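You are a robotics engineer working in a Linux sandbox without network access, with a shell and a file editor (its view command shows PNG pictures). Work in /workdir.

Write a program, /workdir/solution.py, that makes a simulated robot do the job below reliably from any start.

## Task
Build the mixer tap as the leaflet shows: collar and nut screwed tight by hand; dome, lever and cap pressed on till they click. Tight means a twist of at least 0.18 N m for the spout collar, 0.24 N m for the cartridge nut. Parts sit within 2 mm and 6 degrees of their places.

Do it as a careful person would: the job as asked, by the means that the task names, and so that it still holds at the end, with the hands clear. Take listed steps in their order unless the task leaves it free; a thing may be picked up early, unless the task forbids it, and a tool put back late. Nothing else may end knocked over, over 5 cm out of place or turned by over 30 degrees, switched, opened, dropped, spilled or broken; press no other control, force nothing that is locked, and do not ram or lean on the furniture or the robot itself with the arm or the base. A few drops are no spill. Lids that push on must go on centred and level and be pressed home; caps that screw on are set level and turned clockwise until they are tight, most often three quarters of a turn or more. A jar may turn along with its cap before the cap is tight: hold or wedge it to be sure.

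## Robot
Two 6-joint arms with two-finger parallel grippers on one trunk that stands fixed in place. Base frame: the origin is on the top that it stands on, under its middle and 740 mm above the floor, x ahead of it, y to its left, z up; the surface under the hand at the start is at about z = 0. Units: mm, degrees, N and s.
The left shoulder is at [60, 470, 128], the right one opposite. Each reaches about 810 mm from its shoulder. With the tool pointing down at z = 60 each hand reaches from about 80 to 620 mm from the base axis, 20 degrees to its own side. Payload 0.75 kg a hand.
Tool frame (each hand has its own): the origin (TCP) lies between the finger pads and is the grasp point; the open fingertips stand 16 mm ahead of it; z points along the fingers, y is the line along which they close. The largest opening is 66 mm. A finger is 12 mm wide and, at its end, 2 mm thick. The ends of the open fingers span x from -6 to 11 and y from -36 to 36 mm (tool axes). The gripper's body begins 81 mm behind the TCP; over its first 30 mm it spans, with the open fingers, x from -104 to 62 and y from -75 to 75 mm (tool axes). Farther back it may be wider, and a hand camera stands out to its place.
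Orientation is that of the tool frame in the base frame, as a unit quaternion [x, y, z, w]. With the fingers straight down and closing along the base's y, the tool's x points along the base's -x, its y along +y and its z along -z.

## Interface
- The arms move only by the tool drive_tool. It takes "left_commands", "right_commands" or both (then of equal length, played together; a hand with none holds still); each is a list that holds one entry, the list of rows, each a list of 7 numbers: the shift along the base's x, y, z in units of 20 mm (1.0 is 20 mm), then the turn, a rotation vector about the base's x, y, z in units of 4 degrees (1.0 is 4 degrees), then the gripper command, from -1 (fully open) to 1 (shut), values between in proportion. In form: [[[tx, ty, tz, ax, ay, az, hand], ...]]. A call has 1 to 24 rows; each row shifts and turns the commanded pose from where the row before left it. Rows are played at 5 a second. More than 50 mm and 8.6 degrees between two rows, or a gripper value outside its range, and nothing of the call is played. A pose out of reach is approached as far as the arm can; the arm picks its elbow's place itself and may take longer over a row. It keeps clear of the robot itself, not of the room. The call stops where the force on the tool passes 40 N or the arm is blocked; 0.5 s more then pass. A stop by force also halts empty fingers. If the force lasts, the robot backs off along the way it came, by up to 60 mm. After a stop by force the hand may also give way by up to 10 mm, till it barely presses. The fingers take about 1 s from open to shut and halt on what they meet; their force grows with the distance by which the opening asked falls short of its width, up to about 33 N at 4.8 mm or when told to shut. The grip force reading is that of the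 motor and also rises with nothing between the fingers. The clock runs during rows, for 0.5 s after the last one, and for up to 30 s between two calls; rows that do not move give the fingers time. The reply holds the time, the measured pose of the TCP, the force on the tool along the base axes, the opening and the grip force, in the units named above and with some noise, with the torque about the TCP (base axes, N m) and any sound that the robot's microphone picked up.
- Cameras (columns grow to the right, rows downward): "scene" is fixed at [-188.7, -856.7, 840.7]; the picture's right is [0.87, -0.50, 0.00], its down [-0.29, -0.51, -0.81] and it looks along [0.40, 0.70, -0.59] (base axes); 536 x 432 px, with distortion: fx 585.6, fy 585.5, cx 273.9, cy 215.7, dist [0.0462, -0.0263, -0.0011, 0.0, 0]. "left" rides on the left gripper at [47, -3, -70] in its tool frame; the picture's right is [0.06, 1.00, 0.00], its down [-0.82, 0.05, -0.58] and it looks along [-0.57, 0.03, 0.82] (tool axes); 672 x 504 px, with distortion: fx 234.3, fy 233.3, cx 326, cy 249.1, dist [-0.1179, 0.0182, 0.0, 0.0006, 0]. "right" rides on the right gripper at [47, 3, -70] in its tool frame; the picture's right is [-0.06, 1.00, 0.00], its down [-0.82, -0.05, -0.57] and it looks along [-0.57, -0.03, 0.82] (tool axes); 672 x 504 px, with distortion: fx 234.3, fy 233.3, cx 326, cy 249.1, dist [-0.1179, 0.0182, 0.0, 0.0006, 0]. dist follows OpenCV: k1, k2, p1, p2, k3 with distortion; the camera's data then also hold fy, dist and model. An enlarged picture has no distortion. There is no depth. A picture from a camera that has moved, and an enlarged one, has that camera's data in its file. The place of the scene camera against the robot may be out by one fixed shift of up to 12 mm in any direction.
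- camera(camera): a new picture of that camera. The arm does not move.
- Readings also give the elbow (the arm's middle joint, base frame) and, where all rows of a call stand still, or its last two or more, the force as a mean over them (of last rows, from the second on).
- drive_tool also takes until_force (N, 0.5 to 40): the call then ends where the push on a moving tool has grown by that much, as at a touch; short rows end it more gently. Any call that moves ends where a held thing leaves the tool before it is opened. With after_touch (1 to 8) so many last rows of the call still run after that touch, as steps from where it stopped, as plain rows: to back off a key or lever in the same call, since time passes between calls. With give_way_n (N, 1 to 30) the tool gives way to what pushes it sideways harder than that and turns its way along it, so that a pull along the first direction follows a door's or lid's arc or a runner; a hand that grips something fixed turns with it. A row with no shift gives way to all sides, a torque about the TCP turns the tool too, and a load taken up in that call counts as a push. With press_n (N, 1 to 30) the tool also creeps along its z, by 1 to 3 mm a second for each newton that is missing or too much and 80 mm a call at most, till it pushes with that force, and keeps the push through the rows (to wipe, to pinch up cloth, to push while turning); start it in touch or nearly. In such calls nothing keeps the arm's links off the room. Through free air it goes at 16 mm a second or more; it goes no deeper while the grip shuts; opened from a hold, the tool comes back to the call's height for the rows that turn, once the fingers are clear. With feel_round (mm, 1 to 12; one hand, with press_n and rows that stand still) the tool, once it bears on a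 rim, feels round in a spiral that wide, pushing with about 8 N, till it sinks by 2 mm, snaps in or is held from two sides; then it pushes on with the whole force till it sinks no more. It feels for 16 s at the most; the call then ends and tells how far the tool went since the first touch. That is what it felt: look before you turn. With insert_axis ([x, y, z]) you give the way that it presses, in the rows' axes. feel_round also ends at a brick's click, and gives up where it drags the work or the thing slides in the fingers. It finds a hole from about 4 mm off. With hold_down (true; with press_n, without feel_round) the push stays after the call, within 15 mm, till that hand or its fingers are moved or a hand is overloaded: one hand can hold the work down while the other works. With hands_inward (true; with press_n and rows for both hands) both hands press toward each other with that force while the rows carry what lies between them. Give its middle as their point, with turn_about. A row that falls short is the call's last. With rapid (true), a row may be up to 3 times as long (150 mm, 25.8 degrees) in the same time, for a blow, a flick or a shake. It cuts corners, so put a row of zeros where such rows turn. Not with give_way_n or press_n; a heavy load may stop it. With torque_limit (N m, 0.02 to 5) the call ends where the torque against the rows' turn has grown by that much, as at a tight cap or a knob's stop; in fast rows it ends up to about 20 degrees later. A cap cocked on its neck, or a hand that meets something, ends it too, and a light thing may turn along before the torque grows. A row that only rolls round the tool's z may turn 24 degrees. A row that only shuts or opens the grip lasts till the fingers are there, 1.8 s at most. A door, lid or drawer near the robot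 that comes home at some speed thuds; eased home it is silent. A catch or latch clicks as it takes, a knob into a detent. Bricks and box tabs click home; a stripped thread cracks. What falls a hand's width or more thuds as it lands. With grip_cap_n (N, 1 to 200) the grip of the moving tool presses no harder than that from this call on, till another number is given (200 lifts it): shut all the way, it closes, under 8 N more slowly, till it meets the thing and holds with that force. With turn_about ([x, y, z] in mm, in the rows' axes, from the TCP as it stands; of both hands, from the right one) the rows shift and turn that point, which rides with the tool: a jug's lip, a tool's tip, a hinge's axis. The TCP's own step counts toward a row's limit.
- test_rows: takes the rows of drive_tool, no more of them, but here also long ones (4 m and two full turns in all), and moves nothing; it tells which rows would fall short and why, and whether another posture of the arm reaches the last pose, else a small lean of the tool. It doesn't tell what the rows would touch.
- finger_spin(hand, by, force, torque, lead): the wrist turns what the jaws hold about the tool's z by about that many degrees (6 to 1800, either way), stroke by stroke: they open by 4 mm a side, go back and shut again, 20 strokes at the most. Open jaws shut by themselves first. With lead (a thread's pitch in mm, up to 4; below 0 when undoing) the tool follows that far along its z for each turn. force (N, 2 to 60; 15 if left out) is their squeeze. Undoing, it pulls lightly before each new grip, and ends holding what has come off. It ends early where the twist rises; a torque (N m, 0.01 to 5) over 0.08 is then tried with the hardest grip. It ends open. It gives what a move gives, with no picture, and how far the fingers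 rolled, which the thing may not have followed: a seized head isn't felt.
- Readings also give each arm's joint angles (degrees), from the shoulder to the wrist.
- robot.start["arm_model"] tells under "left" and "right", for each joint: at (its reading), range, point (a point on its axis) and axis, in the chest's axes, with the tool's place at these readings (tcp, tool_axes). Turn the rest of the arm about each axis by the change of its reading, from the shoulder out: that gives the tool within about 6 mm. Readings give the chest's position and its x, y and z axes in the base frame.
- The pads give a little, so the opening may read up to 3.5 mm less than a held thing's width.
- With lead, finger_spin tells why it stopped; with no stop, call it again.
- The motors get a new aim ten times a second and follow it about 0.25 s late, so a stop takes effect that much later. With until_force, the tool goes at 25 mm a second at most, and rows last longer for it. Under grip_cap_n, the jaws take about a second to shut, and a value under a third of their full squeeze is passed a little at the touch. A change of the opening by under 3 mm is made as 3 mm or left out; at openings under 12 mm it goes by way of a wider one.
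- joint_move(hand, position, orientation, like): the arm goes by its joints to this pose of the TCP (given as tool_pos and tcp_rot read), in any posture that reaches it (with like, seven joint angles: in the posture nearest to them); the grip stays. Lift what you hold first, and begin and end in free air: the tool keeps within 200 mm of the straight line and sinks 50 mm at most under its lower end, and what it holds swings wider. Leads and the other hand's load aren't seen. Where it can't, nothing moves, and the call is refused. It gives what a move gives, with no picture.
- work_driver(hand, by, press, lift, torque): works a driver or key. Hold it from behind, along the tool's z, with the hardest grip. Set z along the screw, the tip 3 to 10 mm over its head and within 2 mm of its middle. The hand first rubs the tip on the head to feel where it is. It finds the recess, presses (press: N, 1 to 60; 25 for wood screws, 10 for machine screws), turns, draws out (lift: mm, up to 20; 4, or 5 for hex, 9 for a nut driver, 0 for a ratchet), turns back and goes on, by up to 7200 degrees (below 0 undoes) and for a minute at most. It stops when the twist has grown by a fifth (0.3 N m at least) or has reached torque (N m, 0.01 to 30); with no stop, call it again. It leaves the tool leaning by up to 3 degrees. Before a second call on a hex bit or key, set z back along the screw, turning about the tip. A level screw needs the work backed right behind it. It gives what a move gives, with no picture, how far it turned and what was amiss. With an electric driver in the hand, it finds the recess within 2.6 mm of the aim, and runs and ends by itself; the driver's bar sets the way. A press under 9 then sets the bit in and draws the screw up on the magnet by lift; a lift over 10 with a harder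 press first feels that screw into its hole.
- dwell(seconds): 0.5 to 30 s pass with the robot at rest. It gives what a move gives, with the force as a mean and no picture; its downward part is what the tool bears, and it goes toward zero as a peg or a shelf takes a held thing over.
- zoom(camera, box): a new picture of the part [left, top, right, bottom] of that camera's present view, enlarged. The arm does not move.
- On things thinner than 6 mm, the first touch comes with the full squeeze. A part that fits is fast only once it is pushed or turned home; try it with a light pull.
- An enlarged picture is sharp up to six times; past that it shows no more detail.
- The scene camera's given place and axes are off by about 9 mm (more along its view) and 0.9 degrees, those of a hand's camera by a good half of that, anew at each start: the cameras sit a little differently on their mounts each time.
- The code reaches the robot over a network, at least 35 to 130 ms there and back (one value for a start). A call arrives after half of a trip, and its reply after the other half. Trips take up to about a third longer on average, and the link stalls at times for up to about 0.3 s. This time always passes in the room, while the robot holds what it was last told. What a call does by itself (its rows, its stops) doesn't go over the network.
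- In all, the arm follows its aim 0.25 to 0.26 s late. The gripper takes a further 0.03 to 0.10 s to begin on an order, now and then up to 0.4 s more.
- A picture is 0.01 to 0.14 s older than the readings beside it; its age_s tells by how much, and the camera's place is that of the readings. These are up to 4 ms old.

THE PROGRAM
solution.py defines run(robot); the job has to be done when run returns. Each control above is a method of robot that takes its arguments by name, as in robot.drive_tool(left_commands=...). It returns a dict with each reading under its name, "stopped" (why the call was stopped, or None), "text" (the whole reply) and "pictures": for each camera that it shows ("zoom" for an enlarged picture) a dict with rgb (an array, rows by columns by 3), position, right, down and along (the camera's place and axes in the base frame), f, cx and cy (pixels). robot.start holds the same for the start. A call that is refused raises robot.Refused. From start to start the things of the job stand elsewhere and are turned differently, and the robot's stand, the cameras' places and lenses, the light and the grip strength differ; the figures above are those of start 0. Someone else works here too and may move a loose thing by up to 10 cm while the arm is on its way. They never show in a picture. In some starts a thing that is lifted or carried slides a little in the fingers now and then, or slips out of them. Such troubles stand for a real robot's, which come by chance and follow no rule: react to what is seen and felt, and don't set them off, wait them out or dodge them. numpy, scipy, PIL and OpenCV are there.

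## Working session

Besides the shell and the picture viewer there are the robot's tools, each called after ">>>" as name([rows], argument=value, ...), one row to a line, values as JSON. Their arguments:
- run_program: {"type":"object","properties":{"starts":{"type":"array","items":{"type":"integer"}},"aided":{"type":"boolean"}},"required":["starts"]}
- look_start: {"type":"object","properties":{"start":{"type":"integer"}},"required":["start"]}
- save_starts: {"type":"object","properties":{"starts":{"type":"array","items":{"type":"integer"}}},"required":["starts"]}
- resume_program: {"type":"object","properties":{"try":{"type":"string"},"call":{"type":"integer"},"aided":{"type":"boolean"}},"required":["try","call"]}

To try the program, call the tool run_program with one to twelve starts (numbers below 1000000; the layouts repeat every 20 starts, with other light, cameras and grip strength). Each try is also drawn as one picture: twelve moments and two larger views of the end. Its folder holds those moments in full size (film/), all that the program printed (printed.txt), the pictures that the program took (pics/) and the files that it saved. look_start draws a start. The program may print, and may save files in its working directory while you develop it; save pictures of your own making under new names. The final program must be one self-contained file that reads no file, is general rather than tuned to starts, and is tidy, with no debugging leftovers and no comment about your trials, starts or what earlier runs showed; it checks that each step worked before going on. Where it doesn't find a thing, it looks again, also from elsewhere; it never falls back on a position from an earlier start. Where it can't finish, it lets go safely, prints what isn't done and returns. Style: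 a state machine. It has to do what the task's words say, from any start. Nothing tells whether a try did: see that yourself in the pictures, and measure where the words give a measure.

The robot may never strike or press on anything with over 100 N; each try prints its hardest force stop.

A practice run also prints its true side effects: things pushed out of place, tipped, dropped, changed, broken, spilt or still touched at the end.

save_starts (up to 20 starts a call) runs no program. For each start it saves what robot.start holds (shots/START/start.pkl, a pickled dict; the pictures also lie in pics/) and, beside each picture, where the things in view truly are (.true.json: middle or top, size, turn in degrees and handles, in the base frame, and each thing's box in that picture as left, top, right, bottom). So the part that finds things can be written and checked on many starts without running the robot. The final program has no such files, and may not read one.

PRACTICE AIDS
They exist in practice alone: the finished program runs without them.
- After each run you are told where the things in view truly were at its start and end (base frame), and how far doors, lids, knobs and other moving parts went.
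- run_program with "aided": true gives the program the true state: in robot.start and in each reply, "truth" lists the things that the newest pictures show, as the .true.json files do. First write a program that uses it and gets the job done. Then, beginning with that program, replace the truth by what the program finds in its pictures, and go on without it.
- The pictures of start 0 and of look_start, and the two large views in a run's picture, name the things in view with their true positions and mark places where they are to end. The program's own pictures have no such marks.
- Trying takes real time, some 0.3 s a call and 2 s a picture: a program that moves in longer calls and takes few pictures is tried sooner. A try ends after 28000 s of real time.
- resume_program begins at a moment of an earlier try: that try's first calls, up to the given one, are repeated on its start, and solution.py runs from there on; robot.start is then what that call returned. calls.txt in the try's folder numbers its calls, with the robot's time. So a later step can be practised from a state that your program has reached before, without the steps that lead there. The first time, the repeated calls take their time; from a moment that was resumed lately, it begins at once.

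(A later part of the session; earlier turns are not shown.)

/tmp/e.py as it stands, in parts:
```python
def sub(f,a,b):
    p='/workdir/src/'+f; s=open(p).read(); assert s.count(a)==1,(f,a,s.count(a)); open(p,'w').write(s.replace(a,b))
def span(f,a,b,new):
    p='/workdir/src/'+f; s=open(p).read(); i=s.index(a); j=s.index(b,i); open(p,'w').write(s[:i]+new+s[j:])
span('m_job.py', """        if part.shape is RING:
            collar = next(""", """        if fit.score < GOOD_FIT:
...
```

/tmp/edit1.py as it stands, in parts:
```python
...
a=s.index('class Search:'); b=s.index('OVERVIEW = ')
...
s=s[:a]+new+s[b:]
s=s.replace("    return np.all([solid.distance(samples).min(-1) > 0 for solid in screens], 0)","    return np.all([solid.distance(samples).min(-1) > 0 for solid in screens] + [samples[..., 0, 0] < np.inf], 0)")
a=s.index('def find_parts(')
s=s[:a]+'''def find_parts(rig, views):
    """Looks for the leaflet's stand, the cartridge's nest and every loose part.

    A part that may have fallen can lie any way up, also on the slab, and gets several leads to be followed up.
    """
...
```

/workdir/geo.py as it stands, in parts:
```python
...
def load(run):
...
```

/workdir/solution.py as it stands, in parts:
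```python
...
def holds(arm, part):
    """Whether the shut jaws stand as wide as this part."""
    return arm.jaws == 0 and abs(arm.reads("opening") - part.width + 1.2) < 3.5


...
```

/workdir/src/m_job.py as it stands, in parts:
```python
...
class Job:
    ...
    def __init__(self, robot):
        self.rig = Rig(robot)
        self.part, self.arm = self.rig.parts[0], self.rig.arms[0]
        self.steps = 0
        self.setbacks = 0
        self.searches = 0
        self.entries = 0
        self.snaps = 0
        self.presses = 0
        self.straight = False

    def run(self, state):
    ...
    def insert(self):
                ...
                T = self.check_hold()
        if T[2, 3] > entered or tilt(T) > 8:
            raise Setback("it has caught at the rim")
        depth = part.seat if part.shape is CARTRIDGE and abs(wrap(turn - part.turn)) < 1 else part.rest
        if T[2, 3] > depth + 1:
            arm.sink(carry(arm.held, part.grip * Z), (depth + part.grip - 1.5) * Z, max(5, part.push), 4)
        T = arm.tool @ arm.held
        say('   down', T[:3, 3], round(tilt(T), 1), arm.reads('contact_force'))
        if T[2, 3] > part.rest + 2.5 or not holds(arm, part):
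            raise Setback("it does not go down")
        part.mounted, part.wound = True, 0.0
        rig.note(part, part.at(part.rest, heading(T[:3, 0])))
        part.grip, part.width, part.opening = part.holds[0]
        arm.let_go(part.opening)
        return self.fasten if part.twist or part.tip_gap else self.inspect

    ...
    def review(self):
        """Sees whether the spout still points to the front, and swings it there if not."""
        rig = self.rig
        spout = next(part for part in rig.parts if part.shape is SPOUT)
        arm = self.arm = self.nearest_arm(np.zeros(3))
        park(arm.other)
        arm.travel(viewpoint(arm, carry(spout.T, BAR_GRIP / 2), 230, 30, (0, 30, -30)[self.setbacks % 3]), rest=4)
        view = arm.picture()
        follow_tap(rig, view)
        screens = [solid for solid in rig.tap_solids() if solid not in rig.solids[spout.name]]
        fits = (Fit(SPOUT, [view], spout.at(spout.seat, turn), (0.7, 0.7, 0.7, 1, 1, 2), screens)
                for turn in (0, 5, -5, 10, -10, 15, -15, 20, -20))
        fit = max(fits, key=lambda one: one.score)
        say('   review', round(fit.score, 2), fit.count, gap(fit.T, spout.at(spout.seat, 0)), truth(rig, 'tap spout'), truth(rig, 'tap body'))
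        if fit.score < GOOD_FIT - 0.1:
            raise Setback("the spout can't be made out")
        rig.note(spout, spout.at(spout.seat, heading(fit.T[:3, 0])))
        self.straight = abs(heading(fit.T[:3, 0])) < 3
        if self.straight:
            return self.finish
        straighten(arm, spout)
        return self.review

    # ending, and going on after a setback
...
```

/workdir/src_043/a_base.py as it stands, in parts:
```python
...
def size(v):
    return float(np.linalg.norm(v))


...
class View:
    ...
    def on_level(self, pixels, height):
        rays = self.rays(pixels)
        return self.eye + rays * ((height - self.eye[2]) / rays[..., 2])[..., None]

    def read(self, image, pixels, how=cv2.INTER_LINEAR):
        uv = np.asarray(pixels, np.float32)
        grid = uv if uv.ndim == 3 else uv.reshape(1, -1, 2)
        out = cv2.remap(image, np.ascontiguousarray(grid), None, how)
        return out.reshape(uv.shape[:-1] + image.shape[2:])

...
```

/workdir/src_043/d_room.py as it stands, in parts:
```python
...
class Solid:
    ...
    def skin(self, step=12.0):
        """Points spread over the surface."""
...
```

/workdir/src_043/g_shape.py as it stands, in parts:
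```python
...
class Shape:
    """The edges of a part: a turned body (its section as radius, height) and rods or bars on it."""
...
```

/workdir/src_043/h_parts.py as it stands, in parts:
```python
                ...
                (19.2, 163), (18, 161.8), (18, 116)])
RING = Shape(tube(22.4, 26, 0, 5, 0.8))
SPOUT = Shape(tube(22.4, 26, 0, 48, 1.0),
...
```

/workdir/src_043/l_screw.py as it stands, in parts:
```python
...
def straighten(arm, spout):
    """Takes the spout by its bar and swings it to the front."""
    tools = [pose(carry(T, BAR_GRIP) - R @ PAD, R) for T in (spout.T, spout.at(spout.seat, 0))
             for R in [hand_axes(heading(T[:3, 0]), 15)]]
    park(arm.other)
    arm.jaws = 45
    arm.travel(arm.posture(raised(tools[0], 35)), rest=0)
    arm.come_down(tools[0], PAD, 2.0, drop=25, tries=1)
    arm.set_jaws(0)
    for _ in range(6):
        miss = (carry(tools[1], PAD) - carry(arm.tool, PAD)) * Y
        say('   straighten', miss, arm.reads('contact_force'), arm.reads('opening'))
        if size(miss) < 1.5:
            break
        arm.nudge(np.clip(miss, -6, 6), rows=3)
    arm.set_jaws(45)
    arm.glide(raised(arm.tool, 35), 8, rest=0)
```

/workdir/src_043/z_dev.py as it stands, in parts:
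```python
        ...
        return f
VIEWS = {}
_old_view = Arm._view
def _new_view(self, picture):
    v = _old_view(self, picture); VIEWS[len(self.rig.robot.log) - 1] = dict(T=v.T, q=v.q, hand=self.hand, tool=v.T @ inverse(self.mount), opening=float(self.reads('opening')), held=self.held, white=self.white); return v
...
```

```bash
cd /workdir; export OMP_NUM_THREADS=1 OPENBLAS_NUM_THREADS=1; cat ed.py - > /tmp/e.py <<'E'
sub('m_job.py', "if T[2, 3] > part.rest + 2.5 or not holds(arm, part):", "if T[2, 3] > part.rest + max(2.5, (part.entry - part.rest) / 7) or not holds(arm, part):")
E
python /tmp/e.py
cat > strip.py <<'E'
"""joins src/[a-y]_*.py without the development statements, and lists what is left unused"""
import ast, glob, re, builtins
text = ''.join(open(f).read() for f in sorted(glob.glob('/workdir/src/[a-y]_*.py')))
lines = text.split('\n'); drop = set()
for node in ast.walk(ast.parse(text)):
    if isinstance(node, ast.Expr) and isinstance(node.value, ast.Call) and getattr(node.value.func, 'id', '') in ('say', 'say_state', 'say_part'):
        drop |= set(range(node.lineno - 1, node.end_lineno))
text = '\n'.join(l for i, l in enumerate(lines) if i not in drop)
open('/workdir/solution.py', 'w').write(text)
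tree = ast.parse(text)
loads = {n.id for n in ast.walk(tree) if isinstance(n, ast.Name) and isinstance(n.ctx, ast.Load)}
attrs = {n.attr for n in ast.walk(tree) if isinstance(n, ast.Attribute) and isinstance(n.ctx, ast.Load)}
stores = {n.id for n in ast.walk(tree) if isinstance(n, ast.Name) and not isinstance(n.ctx, ast.Load)}
defs = {n.name for n in ast.walk(tree) if isinstance(n, (ast.FunctionDef, ast.ClassDef))}
args = {n.arg for n in ast.walk(tree) if isinstance(n, ast.arg)} | {n.name for n in ast.walk(tree) if isinstance(n, ast.ExceptHandler)}
imports = {(a.asname or a.name) for n in ast.walk(tree) if isinstance(n, (ast.Import, ast.ImportFrom)) for a in n.names}
print('undefined', loads - stores - defs - args - imports - set(dir(builtins)))
print('unused', {d for d in defs | imports if d not in loads | attrs and not d.startswith('__')} - {'run'}, stores - loads - attrs - {'_'})
print('unused attributes', {n.attr for n in ast.walk(tree) if isinstance(n, ast.Attribute) and not isinstance(n.ctx, ast.Load)} - attrs)
for f in ast.walk(tree):
    if isinstance(f, ast.FunctionDef):
        used = {n.id for n in ast.walk(f) if isinstance(n, ast.Name) and isinstance(n.ctx, ast.Load)}
        made = {n.id for n in ast.walk(f) if isinstance(n, ast.Name) and isinstance(n.ctx, ast.Store)} | {a.arg for a in f.args.args}
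        if made - used - {'_', 'self'}: print('  in', f.name, made - used - {'_', 'self'})
print(len(text.split('\n')), 'lines; longest', max(map(len, text.split('\n'))), '; over 130:', sum(len(l) > 130 for l in text.split('\n')))
E
cat > build.sh <<'E'
#!/bin/sh
# build.sh [experiment.py]: with an argument builds a development version
cd /workdir
if [ -n "$1" ]; then cat src/[a-y]_*.py src/z_dev.py "$@" > solution.py; else python strip.py; fi
python -m py_compile solution.py
E
./build.sh; cat src/a_base.py src/b_slab.py
```

```text
undefined set()
unused {'on_level'} {'COLUMN'}
unused attributes {'middle'}
2537 lines; longest 128 ; over 130: 0
"""Builds the mixer tap with two soft arms, by sight.

All places are in the tap's frame: the origin is on the table under the column's axis, z is up,
the red and blue dots lie toward -x and the red one toward +y. Units are mm and degrees.
"""
from contextlib import contextmanager
from functools import cached_property

import cv2
import numpy as np
from numpy.lib.stride_tricks import sliding_window_view
from scipy.ndimage import gaussian_filter1d, maximum_filter1d
from scipy.stats import theilslopes

X, Y, Z = np.eye(3)
SIX_WAYS = np.array([X, Y, Z, -X, -Y, -Z])


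class Setback(Exception):
    """A step did not work out; the state machine decides how to go on."""


class Stopped(Setback):
    """A move was cut short by a force or a torque."""


# ---------------------------------------------------------------- poses

def unit(v):
    v = np.asarray(v, float)
    return v / (np.linalg.norm(v, axis=-1, keepdims=True) + 1e-12)


def size(v):
    return float(np.linalg.norm(v))


def wrap(angle):
    return (angle + 180.0) % 360.0 - 180.0


def heading(v):
    return float(np.degrees(np.arctan2(v[1], v[0])))


def along(angle):
    return np.array([np.cos(np.radians(angle)), np.sin(np.radians(angle)), 0.0])


def between(a, b):
    return float(np.degrees(np.arccos(np.clip(unit(a) @ unit(b), -1, 1))))


def tilt(T):
    return between(T[:3, 2], Z)


def rot(vector):
    return cv2.Rodrigues(np.radians(np.asarray(vector, float)))[0]


def rotvec(R):
    skew = np.array([R[2, 1] - R[1, 2], R[0, 2] - R[2, 0], R[1, 0] - R[0, 1]]) / 2
    if np.trace(R) < -0.99:
        return np.degrees(cv2.Rodrigues(np.ascontiguousarray(R))[0].ravel())
    return unit(skew) * np.degrees(np.arctan2(size(skew), (np.trace(R) - 1) / 2))


def squared_up(M):
    u, _, vt = np.linalg.svd(M)
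    return u @ vt


def quaternion_matrix(quaternion):
    v, w = np.array(quaternion[:3], float), quaternion[3]
    return rot(unit(v) * 2 * np.degrees(np.arctan2(size(v), w)))


def pose(place=(0, 0, 0), R=np.eye(3)):
    T = np.eye(4)
    T[:3, :3], T[:3, 3] = R, place
    return T


def inverse(T):
    return pose(-T[:3, :3].T @ T[:3, 3], T[:3, :3].T)


def carry(T, points):
    return np.asarray(points, float) @ T[:3, :3].T + T[:3, 3]


def gap(goal, now):
    """The shift and the turn that take one pose to another."""
    return np.r_[goal[:3, 3] - now[:3, 3], rotvec(goal[:3, :3] @ now[:3, :3].T)]


def moved(T, step):
    return pose(T[:3, 3] + step[:3], rot(step[3:]) @ T[:3, :3])


def shifted(T, shift):
    return pose(T[:3, 3] + shift, T[:3, :3])


def raised(T, height):
    return shifted(T, height * Z)


def turned(T, vector, about):
    R = rot(vector)
    return pose(about + R @ (T[:3, 3] - about), R @ T[:3, :3])


def hand_axes(yaw, lean):
    """Tool axes with level jaws, the fingers leaning from straight down toward the heading yaw."""
    return rot(yaw * Z) @ rot(-lean * Y) @ np.diag([-1.0, 1.0, -1.0])


def solve(A, b, prior):
    """Least squares, with each unknown drawn toward zero by its prior weight."""
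    return np.linalg.solve(A.T @ A + np.diag(np.square(prior) * np.ones(A.shape[1])), A.T @ b)


def linearised(function, x):
    """A function's values at x, and their slopes."""
    now = function(x)
    return now, np.stack([(function(x + 1e-3 * e) - now) * 1e3 for e in np.eye(len(x))], 1)


def descend(misses, prior, softness):
    """Finds the unknowns that make the misses small; misses beyond the softness count for less."""
    x = np.zeros(len(prior))
    for soft in softness:
        now, slopes = linearised(misses, x)
        weight = 1 / np.sqrt(1 + (now / soft) ** 2)
        x = solve(slopes * weight[:, None], (slopes @ x - now) * weight, prior)
    return x


# ---------------------------------------------------------------- pictures

class View:
    """One picture, with its camera's lens and best known pose."""

    def __init__(self, picture, T):
        self.rgb = np.ascontiguousarray(picture["rgb"])
        self.f = np.array([picture["f"], picture.get("fy", picture["f"])])
        self.c = np.array([picture["cx"], picture["cy"]]) - 0.5
        self.dist = np.array(picture.get("dist", np.zeros(5)), float)
        self.T = T
        self.free = np.ones(self.rgb.shape[:2], np.uint8)
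        self.arm, self.q, self.screens = None, None, []

    @cached_property
    def grey(self):
        return cv2.cvtColor(self.rgb, cv2.COLOR_RGB2GRAY).astype(np.float32)

    @cached_property
    def tones(self):
        return np.log(self.rgb.astype(np.float32) + 30)

    @property
    def eye(self):
        return self.T[:3, 3]

    def _bend(self, x, y):
        k1, k2, p1, p2, k3 = self.dist
        r2 = x * x + y * y
        return (1 + r2 * (k1 + r2 * (k2 + r2 * k3)),
                2 * p1 * x * y + p2 * (r2 + 2 * x * x), p1 * (r2 + 2 * y * y) + 2 * p2 * x * y)

    def pixels(self, points, T=None):
        T = self.T if T is None else T
        P = (np.asarray(points, float) - T[:3, 3]) @ T[:3, :3]
        depth = np.maximum(P[..., 2], 0.2 * np.hypot(P[..., 0], P[..., 1]) + 1e-6)
        x, y = P[..., 0] / depth, P[..., 1] / depth
        gain, dx, dy = self._bend(x, y)
        return np.stack([x * gain + dx, y * gain + dy], -1) * self.f + self.c

    def rays(self, pixels):
        seen = (np.asarray(pixels, float) - self.c) / self.f
        x, y = seen[..., 0], seen[..., 1]
        for _ in range(25):
            gain, dx, dy = self._bend(x, y)
            x, y = (seen[..., 0] - dx) / gain, (seen[..., 1] - dy) / gain
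        return unit(np.stack([x, y, np.ones_like(x)], -1) @ self.T[:3, :3].T)

    def on_level(self, pixels, height):
        rays = self.rays(pixels)
        return self.eye + rays * ((height - self.eye[2]) / rays[..., 2])[..., None]

    def read(self, image, pixels, how=cv2.INTER_LINEAR):
        uv = np.asarray(pixels, np.float32)
        grid = uv if uv.ndim == 3 else uv.reshape(1, -1, 2)
        out = cv2.remap(image, np.ascontiguousarray(grid), None, how)
        return out.reshape(uv.shape[:-1] + image.shape[2:])

    def shows(self, pixels):
        """Whether these pixels lie in the picture and clear of the fingers."""
        return self.read(self.free, pixels, cv2.INTER_NEAREST) > 0


def level_grid(x0, x1, y0, y1, height, step):
    x, y = np.meshgrid(np.arange(x0, x1 + 1e-6, step), np.arange(y0, y1 + 1e-6, step), indexing="ij")
    return np.stack([x, y, np.full_like(x, height)], -1)


def blur(image, sigma):
    return cv2.GaussianBlur(np.asarray(image, np.float32), (0, 0), sigma)


def summit(score):
    """Where a score map peaks, to a fraction of a cell; None if that is on its border."""
    i, j = np.unravel_index(score.argmax(), score.shape)
    if not (0 < i < score.shape[0] - 1 and 0 < j < score.shape[1] - 1):
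        return None
    row, column = score[i - 1:i + 2, j], score[i, j - 1:j + 2]
    return np.array([i, j]) + [(s[0] - s[2]) / (2 * (s[0] - 2 * s[1] + s[2]) - 1e-9) for s in (row, column)]


# ---------------------------------------------------------------- the granite slab as a landmark

SLAB_TOP = 50.0
SLAB_HALF = np.array([75.0, 85.0])
DOTS = np.array([[-45.0, 50.0, SLAB_TOP], [-45.0, -50.0, SLAB_TOP]])
DOT_RADIUS = 8.0


def dot_colours(rgb):
    """How red and how blue each pixel is."""
    r, g, b = np.moveaxis(rgb.astype(np.float32), -1, 0)
    total = r + g + b + 30
    return np.maximum(r - 2 * g + b, 0) / total, np.maximum(b - r, 0) / total


def find_dots(view, around, reach):
    """The pixels of the red and the blue dot, searched for round a place; None if not both show."""
    grid = level_grid(around[0] - reach, around[0] + reach, around[1] - reach, around[1] + reach, SLAB_TOP, 1.0)
    pixels = view.pixels(grid)
    colours = dot_colours(view.read(view.rgb, pixels))
    grey = view.read(view.grey, pixels)
    speckle = blur(np.abs(grey - blur(grey, 3)) / (blur(grey, 3) + 20), 10)
    found = []
    for colour in colours:
        score = blur(colour, 4) - blur(colour, 12)
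        peaks = np.argwhere((score == cv2.dilate(score, np.ones((15, 15)))) & (score > 0.04))
        found.append([(score[tuple(p)], p) for p in peaks])
    pairs = [(a * b * speckle[tuple((p + q) // 2)], p, q) for a, p in found[0] for b, q in found[1]
             if abs(size(p - q) - 100) < 16 and speckle[tuple((p + q) // 2)] > 0.04]
    if not pairs:
        return None
    middles = []
    for which, cell in enumerate(max(pairs, key=lambda pair: pair[0])[1:]):
        middle = grid[tuple(cell)]
        for _ in range(2):
            patch = middle + level_grid(-13, 13, -13, 13, 0, 0.25)
            pixels = view.pixels(patch)
            if not view.shows(pixels[20:-20, 20:-20]).all():
                return None
            r, g, b = np.moveaxis(view.read(view.rgb.astype(np.float32), pixels), -1, 0)
            colour, radius = b - r if which else r - g, np.linalg.norm(patch - middle, axis=-1)
            inner, outer = np.median(colour[radius < 5]), np.median(colour[radius > 11])
            weight = np.clip(((colour - outer) / (inner - outer + 1e-6) - 0.3) / 0.4, 0, 1) * (radius < 12)
            if not 0.6 < weight.sum() / 16 / (np.pi * DOT_RADIUS ** 2) < 1.5:
                return None
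            middle = (patch * weight[..., None]).sum((0, 1)) / weight.sum()
        middles.append(middle)
    return view.pixels(middles)


def fit_camera(view, points, pixels, prior):
    """Moves the view's camera till the points fall on their pixels; gives the misses in pixels."""
    step = descend(lambda x: (view.pixels(points, moved(view.T, x)) - pixels).ravel(),
                   np.repeat(prior, 3), (np.inf, 2.0, 1.0, 0.5, 0.3))
    view.T = moved(view.T, step)
    return np.linalg.norm(pixels - view.pixels(points), axis=1)


class Slab:
    """A map of the slab's speckles, learned at the start, that tells where a camera truly is."""

    CELL = 0.75

    def __init__(self):
        self.grid = level_grid(-SLAB_HALF[0], SLAB_HALF[0], -SLAB_HALF[1], SLAB_HALF[1], SLAB_TOP, self.CELL)
        self.image = self.known = None

    @staticmethod
    def _speckles(view, grid):
        grey = view.read(view.grey, view.pixels(grid), cv2.INTER_CUBIC)
        grey = grey - blur(grey, 6)
        return grey / np.sqrt(blur(grey * grey, 6) + 9)

    def _open_to(self, view):
        """The cells that neither the fingers nor the column hide."""
        seen = view.shows(view.pixels(self.grid))
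        for height in np.arange(SLAB_TOP, min(166, view.eye[2]), 6):
            share = (height - SLAB_TOP) / (view.eye[2] - SLAB_TOP)
            crossing = self.grid + share * (view.eye - self.grid)
            seen &= np.hypot(crossing[..., 0], crossing[..., 1]) > 32 - 6 * (height > 95)
        return seen

    def draw(self, views):
        images = np.array([self._speckles(view, self.grid) for view in views])
        weights = np.array([self._open_to(view) * (view.eye[2] - SLAB_TOP) ** 2
                            / np.linalg.norm(self.grid - view.eye, axis=-1) ** 4 for view in views])
        self.known = weights.sum(0) > 0
        self.image = ((images * weights).sum(0) / (weights.sum(0) + 1e-15)).astype(np.float32)

    def _match(self, view, reach, step, least):
        """Points of the map and the pixels where the view shows them."""
        half, margin = 12, (reach + 0.01) * self.CELL
        grid = level_grid(-SLAB_HALF[0] - margin, SLAB_HALF[0] + margin,
                          -SLAB_HALF[1] - margin, SLAB_HALF[1] + margin, SLAB_TOP, self.CELL)
        image = self._speckles(view, grid)
        points, seen = [], []
        for i in range(half + 3, self.image.shape[0] - half - 3, step):
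            for j in range(half + 3, self.image.shape[1] - half - 3, step):
                rows, columns = slice(i - half, i + half + 1), slice(j - half, j + half + 1)
                if not self.known[rows, columns].all():
                    continue
                window = image[i - half:i + half + 1 + 2 * reach, j - half:j + half + 1 + 2 * reach]
                score = cv2.matchTemplate(window, self.image[rows, columns], cv2.TM_CCOEFF_NORMED)
                peak = summit(score) if score.max() > least else None
                if peak is not None:
                    points.append(self.grid[i, j])
                    seen.append(grid[i, j] + np.r_[peak, 0] * self.CELL)
        return np.reshape(points, (-1, 3)), np.reshape(seen, (-1, 3))

    def locate(self, view, reach=12):
        """Corrects the view's pose; gives the matched points and pixels, or None if too few show."""
        guess = view.T
        points, seen = self._match(view, reach, 16, 0.55)
        if len(points) >= 8:
            _, agree = cv2.estimateAffine2D(points[:, :2].copy(), seen[:, :2].copy(), ransacReprojThreshold=2.0)
            agree = np.zeros(len(points), bool) if agree is None else agree.ravel() > 0
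            points, seen = points[agree], seen[agree]
        for _ in range(2):
            if len(points) >= 8:
                fit_camera(view, points, view.pixels(seen), (0.02, 0.06))
                points, seen = self._match(view, 3, 12, 0.65)
        if len(points) >= 25:
            pixels = view.pixels(seen)
            good = fit_camera(view, points, pixels, (0.005, 0.015)) < 0.5
            if good.sum() >= 25 and np.linalg.svd(points[good] - points[good].mean(0))[1][1] > 100:
                return points[good], pixels[good]
        view.T = guess
        return None

    def learn(self, views):
        """Makes the map from views whose poses are rough, and finds their true poses with it."""
        dots = {view: find_dots(view, DOTS.mean(0), 150) for view in views}
        dots = {view: pixels for view, pixels in dots.items() if pixels is not None}
        rough = {view: view.T for view in dots}
        for first in sorted(dots, key=lambda view: -self._open_to(view).mean() * unit(view.eye - SLAB_TOP * Z)[2]):
            for view, pixels in dots.items():
                view.T = rough[view]
                fit_camera(view, DOTS, pixels, (0.02, 0.15))
            for allowed in (8.0, 1.0):
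                self.draw([first])
                matches = {view: self.locate(view, 24) for view in dots}
                matches = {view: match for view, match in matches.items()
                           if match is not None and np.abs(view.pixels(DOTS) - dots[view]).max() < allowed}
                if len(matches) < max(4, len(dots) / 2) or first not in matches:
                    break
                self._adjust(first, matches, dots)
            else:
                self.draw(list(matches))
                return True
        return False

    @staticmethod
    def _adjust(first, matches, dots):
        """Fits all cameras at once; the map's points stay on the rays of the first one."""
        views = list(matches)
        rays = {view: (matches[view][0] - first.eye) @ first.T[:3, :3] for view in views}

        def misses(view, x):
            T, anchor = moved(view.T, x[:6]), moved(first.T, x[6:])
            ray = rays[view] @ anchor[:3, :3].T
            points = anchor[:3, 3] + ray * ((SLAB_TOP - anchor[2, 3]) / ray[:, 2:])
            return np.r_[view.pixels(points, T) - matches[view][1], view.pixels(DOTS, T) - dots[view]].ravel()

        for soft in (np.inf, np.inf, 1.0, 0.4, 0.2, 0.2):
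            blocks, values = [], []
            for k, view in enumerate(views):
                now, slopes = linearised(lambda x: misses(view, x), np.zeros(12))
                weight = 1 / np.sqrt(1 + (now / soft) ** 2)
                block = np.zeros((len(now), len(views), 6))
                block[:, k] += slopes[:, :6]
                block[:, views.index(first)] += slopes[:, 6:]
                blocks.append(block.reshape(len(now), -1) * weight[:, None])
                values.append(-now * weight)
            for view, step in zip(views, solve(np.vstack(blocks), np.concatenate(values), 0.003).reshape(-1, 6)):
                view.T = moved(view.T, step)
```

```bash
cd /workdir; for f in runs/039_*/log.txt runs/043_*/log.txt; do echo -n "$(dirname $f | cut -c6-): snaps $(grep -c snap $f) "; grep "   review" $f | python3 -c "
import sys,re
for l in sys.stdin:
    g=re.search(r'\[(.*?)\]',l).group(1).split(); y=re.findall(r\"'yaw': (-?[\d.]+)\",l); print('| seen',g[5],'true',float(y[0])-float(y[1]) if len(y)>1 else None,end=' ')
"; grep -c "straighten" $f; done; grep -h "snap" runs/043_start344/log.txt | cut -c1-120
```

```text
039_start272: snaps 3 | seen 1.67 true 1.0 0
039_start273: snaps 3 | seen 1.35 true 1.0 0
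039_start274: snaps 3 | seen 3.35 true 3.0 | seen 1.14 true 1.0 3
039_start275: snaps 3 | seen 3.62 true 3.0 | seen 0.24 true 0.0 4
039_start276: snaps 3 | seen 3.56 true 3.0 | seen 1.15 true 0.0 4
039_start277: snaps 3 | seen -3.44 true -3.0 | seen 0.4 true 0.0 4
039_start278: snaps 3 | seen 0.03 true 0.0 0
039_start279: snaps 3 | seen 1.54 true 1.0 0
039_start280: snaps 3 | seen -1.53 true -2.0 0
039_start285: snaps 0 0
039_start287: snaps 0 0
039_start288: snaps 3 | seen 8.87 true 9.0 | seen 1.91 true 1.0 5
043_start340: snaps 3 | seen 1.82 true 2.0 0
043_start341: snaps 3 | seen 1.8 true 1.0 0
043_start342: snaps 3 | seen 0.61 true 0.0 0
043_start343: snaps 3 | seen -0.62 true -1.0 0
043_start344: snaps 3 | seen -2.78 true -3.0 0
043_start345: snaps 3 | seen -0.96 true -2.0 0
043_start346: snaps 0 0
043_start347: snaps 3 | seen -0.85 true -1.0 0
043_start348: snaps 3 | seen 0.02 true -1.0 0
043_start349: snaps 3 | seen -0.6 true -1.0 0
043_start351: snaps 3 | seen 7.01 true 7.0 | seen 0.37 true 1.0 5
043_start357: snaps 3 | seen -2.31 true -3.0 0
   # 479 drive_tool heard: snap
   # 540 drive_tool heard: snap
   # 588 drive_tool heard: snap
```

```bash
cd /workdir; cat src/c_chain.py src/d_room.py src/f_survey.py | grep -n '#\|"""' | cut -c1-160; grep -n "on_level\|COLUMN\b\|\.middle" src/*.py | cut -c1-140; sed -n 1,62p src/g_shape.py
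```

```text
3:# ---------------------------------------------------------------- kinematics
14:    """An arm's kinematics, as its motors read them."""
25:        """The tool's pose, and a point on each joint's axis with that axis."""
38:        """The tool's pose, and how a degree of each joint shifts a point of the tool and turns it."""
43:        """The joint angles for a pose, found from nearby ones; None if there are none."""
55:        """How far the wrist is from the shoulder."""
59:        """The torque that the arm's own weight puts on each joint."""
66:# ---------------------------------------------------------------- keeping clear of things
75:    """A box or a cylinder along its own z."""
91:        """The ends of the edges: a box's twelve, or a cylinder's sides from an eye and chords of its top."""
104:        """Points spread over the surface."""
124:    """The least turn that takes z to this axis."""
138:    """A finger's span in x and y of the tool, at a depth z."""
158:    """The mask of the pixels that the camera's own hand does not cover."""
171:# ---------------------------------------------------------------- finding the tap and calibrating on it
174:          (-45, 10, 30, 260), (10, 5, -35, 290), (55, 12, -10, 250)]    # yaw, lean, roll, distance
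182:    """Up near the shoulder, out of the other arm's way."""
197:    """Pictures of a place from well above it, with the wrist turned this way and that."""
211:    """Finds the tap, and learns where each hand and its camera truly are."""
248:    """Moves the frame along with the tap, if this picture shows enough of the slab; gives the frame's change.
251:    """
src/a_base.py:189:    def on_level(self, pixels, height):
src/g_shape.py:21:        self.middle = (self.skin.min(0) + self.skin.max(0)) / 2
src/h_parts.py:10:COLUMN = Shape([(0, 116), (0, 50), (29, 50), (29, 54), (26, 54), (26, 90), (22, 90), (22, 161.8), (20.8, 163),
src/i_search.py:193:        say('    runners', part.name, [(round(float(a), 2), carry(U, part.shape.middle).round().tolist(), round(tilt(U))
src/z_dev.py:34:        R = rot((b[0]['yaw'] + 90) * Z); c = carry(T, p.shape.middle - {'cartridge': 2.35}.get(p.name, 0) * Z); f = lambda t


# ---------------------------------------------------------------- fitting a part's edges to pictures

class Shape:
    """The edges of a part: a turned body (its section as radius, height) and rods or bars on it."""

    def __init__(self, section, extras=(), skip=()):
        self.section, self.extras = np.array(section, float), list(extras)
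        runs = np.roll(self.section, -1, 0) - self.section
        bends = np.array([between(np.r_[a, 0], np.r_[b, 0]) for a, b in zip(np.roll(runs, 1, 0), runs)])
        self.circles = [(r, z) for (r, z), bend in zip(self.section, bends) if bend > 30 and r > 1 and (r, z) not in skip]
        self.walls = [(a + share * run, unit([run[1], -run[0]])) for a, run in zip(self.section, runs) if run[1] > 0
                      for share in (np.arange(int(size(run) / 2.5) + 1) + 0.5) / (int(size(run) / 2.5) + 1)]
        self.radius, self.low, self.high = self.section[:, 0].max(), self.section[:, 1].min(), self.section[:, 1].max()
        body = np.zeros((int(10 * (self.high - self.low)) + 21, int(10 * self.radius) + 21), np.uint8)
        outline = np.round((self.section - [0, self.low]) * 10 + 10).astype(np.int32)
        self.body = cv2.erode(cv2.fillPoly(body, [outline], 1), np.ones((3, 3)))
        self.solids = [drum(self.radius, self.low, self.high)] + self.extras
        self.skin = np.vstack([solid.skin(10.0) for solid in self.solids])
        self.middle = (self.skin.min(0) + self.skin.max(0)) / 2
        self.core = (self.low + self.high) / 2 * Z
        self.reach = np.linalg.norm(self.skin - self.core, axis=1).max()
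        self.hull = np.array([r * along(angle) + z * Z for r, z in self.section for angle in range(0, 360, 20)])
        rim = self.section[self.section[:, 1] == self.high, 0]
        wall = self.section[self.section[:, 0] > self.radius - 0.2, 1]
        self.waist = (wall.min() + wall.max()) / 2 * Z
        # spots on the body and spots beside it, as seen from above and as seen along its x
        self.top = np.array([[r * along(angle) + self.high * Z for angle in range(0, 360, 20)]
                             for r in (max(rim.mean(), rim.max() - 3), self.radius + 4)])
        self.flank = np.array([[(0, side * r, z) for side in (-1, 1) for z in np.linspace(wall.min() + 2, wall.max() - 2, 9)]
                               for r in (0.6 * self.radius, self.radius + 5)])
        self.pivot = (self.high if self.high < 30 else self.core[2]) * Z
        self.turned = Shape(section, skip=skip) if extras else self
        self.sketches = {}

    def stepped(self, T, step):
        """A pose after a small shift and turn along the part's own axes."""
        return T @ shifted(turned(np.eye(4), step[3:], self.pivot), step[:3])

    def flipped(self, T):
        """The pose with the widest wall in the same place, but the other way up."""
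        return T @ pose(2 * self.waist, rot(180 * X))

    def contains(self, points):
        row = np.clip((points[..., 2] - self.low) * 10 + 10.5, 0, self.body.shape[0] - 1).astype(int)
        column = np.clip(np.hypot(points[..., 0], points[..., 1]) * 10 + 10.5, 12, self.body.shape[1] - 1).astype(int)
        return np.any([self.body[row, column] > 0] + [extra.distance(points) < -0.3 for extra in self.extras], 0)

    def edges(self, eye):
        """Points on the edges that show from an eye in the part's own frame, and their normals."""
        points, runs = [], []
        for r, z in self.circles:
            angles = np.radians(np.linspace(0, 360, int(2 * r) + 8, endpoint=False))
            points.append(np.c_[r * np.cos(angles), r * np.sin(angles), np.full_like(angles, z)])
            runs.append(np.c_[-np.sin(angles), np.cos(angles), 0 * angles])
        for (r, z), (out, up) in self.walls:
            cosine = (r - up * (eye[2] - z) / out) / (size(eye[:2]) + 1e-9)
            for angle in np.degrees(np.arccos(cosine)) * np.array([-1, 1]) if abs(cosine) < 1 else ():
                way = along(heading(eye) + angle)
                points.append([r * way + z * Z])
                runs.append([np.cross(out * way + up * Z, eye - r * way - z * Z)])
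```

```bash
cd /workdir; cat > /tmp/t3.py <<'E'
import pickle,sys
for run in sys.argv[1:]:
    log=pickle.load(open(f'/workdir/runs/{run}/log.pkl','rb'))
    n0=[int(l.split()[l.split().index('call')+1]) for l in open(f'/workdir/runs/{run}/log.txt') if l.startswith('STATE review')][0]
    last=None
    print(run)
    for i,(n,kw,r) in enumerate(log):
        if i<n0-3: continue
        t={x['name']:x['yaw'] for x in r.get('truth') or []}
        row=[t.get(k) for k in ('tap body','tap spout','spout collar','tap lever','cartridge nut','dome cover')]
        if t and row!=last: print('  ',i,n,row); last=row
E
python /tmp/t3.py 039_start277 039_start288 043_start351 039_start275; sed -n '/STATE review/,$p' runs/039_start277/log.txt | cut -c1-140
```

```text
039_start277
   718 drive_tool [-91.0, -94.0, 7.0, -91.0, 162.0, -1.0]
   731 drive_tool [-91.0, -93.0, 7.0, -91.0, 162.0, -1.0]
   732 drive_tool [-91.0, -92.0, 7.0, -91.0, 162.0, -1.0]
   733 drive_tool [-91.0, -91.0, 7.0, -91.0, 162.0, -1.0]
STATE review cap right call 721 t 1369.9 real 2065
   tap moved [-0.09 -0.2 ] 0.02 tilt [-0.04  0.04] dz -0.1
   review 0.55 324 [ 0.43  0.08  0.28  0.79 -1.08 -3.44] [{'name': 'tap spout', 'centre': [291.0, -63.0, 136.0], 'size': [52.0, 200.0, 84.0]
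        miss [ 1.95 -0.39 -9.23] side 1.95 [ 0.23 -0.79  2.  ]
        miss [ 0.84 -1.21 -4.01] side 1.25 [ 0.82 -0.68  1.3 ]
        miss [-0.34  0.1  -0.22] side -0.35 [0.79 0.32 0.2 ]
   straighten [-0.   -7.15  0.  ] [0.5 1.6 5.7] 21.2
   straighten [-0.   -4.93  0.  ] [2.  6.4 5.6] 21.2
   straighten [-0.   -1.71  0.  ] [2.3 7.2 4.5] 21.2
   straighten [-0.   -0.33  0.  ] [2.7 6.7 4.9] 21.2
STATE review cap right call 735 t 1397.7 real 2103
   tap moved [0.03 0.24] -0.01 tilt [-0.05  0.04] dz 0.08
   review 0.54 326 [-0.13  0.47  0.16  1.03 -0.46  0.4 ] [{'name': 'tap spout', 'centre': [291.0, -67.0, 136.0], 'size': [52.0, 200.0, 84.0]
STATE finish cap right call 737 t 1403.4 real 2114
real 2119 cpu 186Traceback (most recent call last):
  File "/tmp/t3.py", line 9, in <module>
    t={x['name']:x['yaw'] for x in r.get('truth') or []}
                 ~^^^^^^^
KeyError: 'yaw'
```

```bash
cd /workdir; sed -i "s/x\['yaw'\] for/x.get('yaw') for/" /tmp/t3.py; python /tmp/t3.py 039_start288 043_start351 039_start275 039_start274 039_start276; for r in 039_start288 043_start351 039_start276; do grep "straighten" runs/$r/log.txt | cut -c1-100; done
```

```text
039_start288
   958 drive_tool [-90.0, -81.0, -45.0, -87.0, 121.0, -47.0]
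   971 drive_tool [-90.0, -82.0, -45.0, -87.0, 121.0, -47.0]
   972 drive_tool [-90.0, -84.0, -45.0, -87.0, 121.0, -47.0]
   973 drive_tool [-90.0, -86.0, -45.0, -87.0, 121.0, -47.0]
   974 drive_tool [-90.0, -89.0, -45.0, -87.0, 121.0, -47.0]
043_start351
   630 drive_tool [-91.0, -84.0, 122.0, -91.0, 146.0, 67.0]
   646 drive_tool [-91.0, -86.0, 122.0, -91.0, 146.0, 67.0]
   647 drive_tool [-91.0, -88.0, 122.0, -91.0, 146.0, 67.0]
   648 drive_tool [-91.0, -90.0, 122.0, -91.0, 146.0, 67.0]
039_start275
   697 drive_tool [-94.0, -91.0, 169.0, -97.0, 34.0, -113.0]
   713 drive_tool [-94.0, -93.0, 169.0, -97.0, 34.0, -113.0]
   714 drive_tool [-94.0, -94.0, 169.0, -97.0, 34.0, -113.0]
039_start274
   568 drive_tool [-91.0, -88.0, -95.0, -90.0, -52.0, -102.0]
   582 drive_tool [-91.0, -89.0, -95.0, -90.0, -52.0, -102.0]
   583 drive_tool [-91.0, -90.0, -95.0, -90.0, -52.0, -102.0]
039_start276
   609 drive_tool [-92.0, -89.0, -49.0, -92.0, 31.0, 178.0]
   623 drive_tool [-92.0, -90.0, -49.0, -92.0, 31.0, 178.0]
   624 drive_tool [-92.0, -91.0, -49.0, -92.0, 31.0, 178.0]
   625 drive_tool [-92.0, -92.0, -49.0, -92.0, 31.0, 178.0]
   straighten [-0.   19.02  0.  ] [-0.4 -2.5  0.8] 21.3
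   straighten [-0.   15.96  0.  ] [-1.7 -6.2  2.6] 21.3
   straighten [-0.   11.51  0.  ] [-3.9 -9.9  1.8] 21.3
   straighten [-0.   6.5  0. ] [ -6.7 -11.3   4.9] 21.6
   straighten [-0.    0.24  0.  ] [ -4.9 -11.4   3.9] 22.1
   straighten [-0.   14.96  0.  ] [1.7 3.4 0.4] 21.2
   straighten [-0.   13.93 -0.  ] [-1.4 -5.1 -3.1] 21.2
   straighten [-0.   10.21 -0.  ] [-1.3 -5.1 -1.3] 21.2
   straighten [-0.    5.16 -0.  ] [ -5.3 -10.8  -2.3] 21.5
   straighten [-0.   -0.09 -0.  ] [ -4.5 -11.8  -2.5] 21.8
   straighten [-0.    7.25  0.  ] [-0.3  0.9  3.5] 21.3
   straighten [-0.   5.2  0. ] [-2.3 -6.9  1. ] 21.3
   straighten [-0.    1.57  0.  ] [-3.9 -8.1  2.4] 21.3
   straighten [-0.   -0.05  0.  ] [ -3.9 -10.2   1.8] 21.3
```

```bash
cd /workdir; export OMP_NUM_THREADS=1 OPENBLAS_NUM_THREADS=1; cat ed.py - > /tmp/e.py <<'E'
span('a_base.py', "    def on_level(", "    def read(self", "")
sub('g_shape.py', "        self.middle = (self.skin.min(0) + self.skin.max(0)) / 2\n", "")
sub('z_dev.py', "VIEWS = {}\n", "VIEWS = {}\nShape.middle = property(lambda s: (s.skin.min(0) + s.skin.max(0)) / 2)\n")
span('h_parts.py', "COLUMN = Shape(", "RING = Shape", "")
sub('m_job.py', "        self.presses = 0\n        self.straight", "        self.presses = 0\n        self.swings = 0\n        self.straight")
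sub('m_job.py', """< 3
        if self.straight:
            return self.finish
        straighten(arm, spout)
""", """< min(3, 1.5 + self.swings / 2)
        if self.straight:
            return self.finish
        self.swings += 1
        straighten(arm, spout)
""")
sub('l_screw.py', "        if size(miss) < 1.5:\n", "        if size(miss) < 1.0:\n")
E
python /tmp/e.py; ./build.sh; grep -n "\.rays(" solution.py; cat src/d_room.py | sed -n 1,200p | grep -n "COLUMN" ; sed -n '/^def survey/,$p' src/f_survey.py
```

```text
undefined set()
unused set() set()
unused attributes set()
2532 lines; longest 128 ; over 130: 0
553:    rays, eye = view.rays(pixels) @ tool[:3, :3], carry(inverse(tool), view.eye)
8:COLUMN_TOP = 163.0
def survey_views(arm, target):
    """Pictures of a place from well above it, with the wrist turned this way and that."""
    views, inward = [], -np.sign(bearing(arm, target))
    for yaw, lean, roll, distance in SURVEY:
        for ease in range(0, 30, 5):
            T = arm.facing(target, distance, bearing(arm, target) + inward * yaw * (1 - ease / 60), lean + ease, roll)
            q = arm.posture(raised(T, max(0, 215 - T[2, 3])))
            if q is not None and arm.route(q) is not None:
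                arm.travel(q, rest=5)
                views.append(arm.picture())
                break
    return views


def survey(rig):
    """Finds the tap, and learns where each hand and its camera truly are."""
    unseen = box([-200, -450, 0], [200, 450, 110]), box([-120, -150, 0], [120, 150, 175]), box([210, -450, 0], [600, 450, 290])
    views = []
    for target in ([0, 0, SLAB_TOP], [-60, 110, SLAB_TOP], [-60, -110, SLAB_TOP]):
        with rig.wary_of(*unseen):
            for arm in rig.arms:
                park(arm.other)
                views += survey_views(arm, np.array(target))
        if calibrate_on_slab(rig, views):
            rig.solids["board"] = [box([*-BOARD_HALF, 0], [*BOARD_HALF, BOARD_TOP])]
            rig.solids["slab"] = [box([*-SLAB_HALF, 0], [*SLAB_HALF, SLAB_TOP])]
            rig.solids["column"] = [drum(26, SLAB_TOP, 90), drum(22.5, 90, COLUMN_TOP)]
            return
    raise Setback("the tap body was not found")


def calibrate_on_slab(rig, views):
    for view in views:
        view.T = view.arm.tool_at(view.q) @ view.arm.mount
    if not rig.slab.learn(views):
        return False
    for arm in rig.arms:
        for _ in range(2):
            own = [view for view in views if view.arm is arm]
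            arm.sightings = [(view.q, view.T) for view in own if rig.slab.locate(view, 24) is not None]
            if len(arm.sightings) < 2 or arm.calibrate() > 0.2:
                return False
            for view in own:
                view.T = arm.tool_at(view.q) @ arm.mount
                view.free = clear_of_fingers(view, arm.tool_at(view.q), OPEN, 1.0)
        tones = np.vstack([view.read(view.tones, pixels)[view.shows(pixels)]
                           for view in own for pixels in [view.pixels(rig.slab.grid[8:-8:4, 8:-8:4])]])
        arm.white = float(np.median(tones[:, 0] - tones[:, 2]))
    return all(len(arm.sightings) >= 5 for arm in rig.arms)


def follow_tap(rig, view, hanging=()):
    """Moves the frame along with the tap, if this picture shows enough of the slab; gives the frame's change.

    With the solids of a part that hangs over the tap, it goes by the topmost part where the slab is hidden.
    """
    believed, top = view.T, COLUMN_TOP * Z
    for turn in (0, 10, -10, 20, -20, 30, -30):
        view.T = turned(believed, turn * Z, np.zeros(3))
        if rig.slab.locate(view, 24) is not None:
            break
    else:
        view.T = believed
        say('   slab not made out')
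        return follow_top(rig, view, hanging) if hanging else pose()
    error = view.T @ inverse(believed)
    change = pose((carry(error, top) - top) * [1, 1, 0], rot(heading(error[:3, 0]) * Z))
    say('   tap moved', change[:2, 3], round(heading(error[:3, 0]), 2), 'tilt', rotvec(error[:3, :3])[:2], 'dz', round((carry(error, top) - top)[2], 2))
    rig.tap_moved(change)
    view.T = change @ believed
    return change


def follow_top(rig, view, hanging):
    change = pose()
    for top in [part for part in rig.parts if part.done and part.shape is not CARTRIDGE][-1:]:
        screens = [solid for solid in rig.tap_solids() if solid not in rig.solids[top.name]] + hanging
        fit = Fit(top.shape.turned, [view], top.T, (2, 2, 1.5, 0.3, 0.3, 0.01), screens)
        say('   top', top.name, round(fit.score, 2), fit.count, (fit.T - top.T)[:3, 3])
        if fit.score > GOOD_FIT + 0.05 and fit.count > 40:
            change = pose(-fit.T[:3, 3] * [1, 1, 0])
    rig.tap_moved(change)
    return change
```

```bash
cd /workdir; cp solution.py final_044.py; rm -rf src_044; cp -r src src_044
```

```text
(no output)
```

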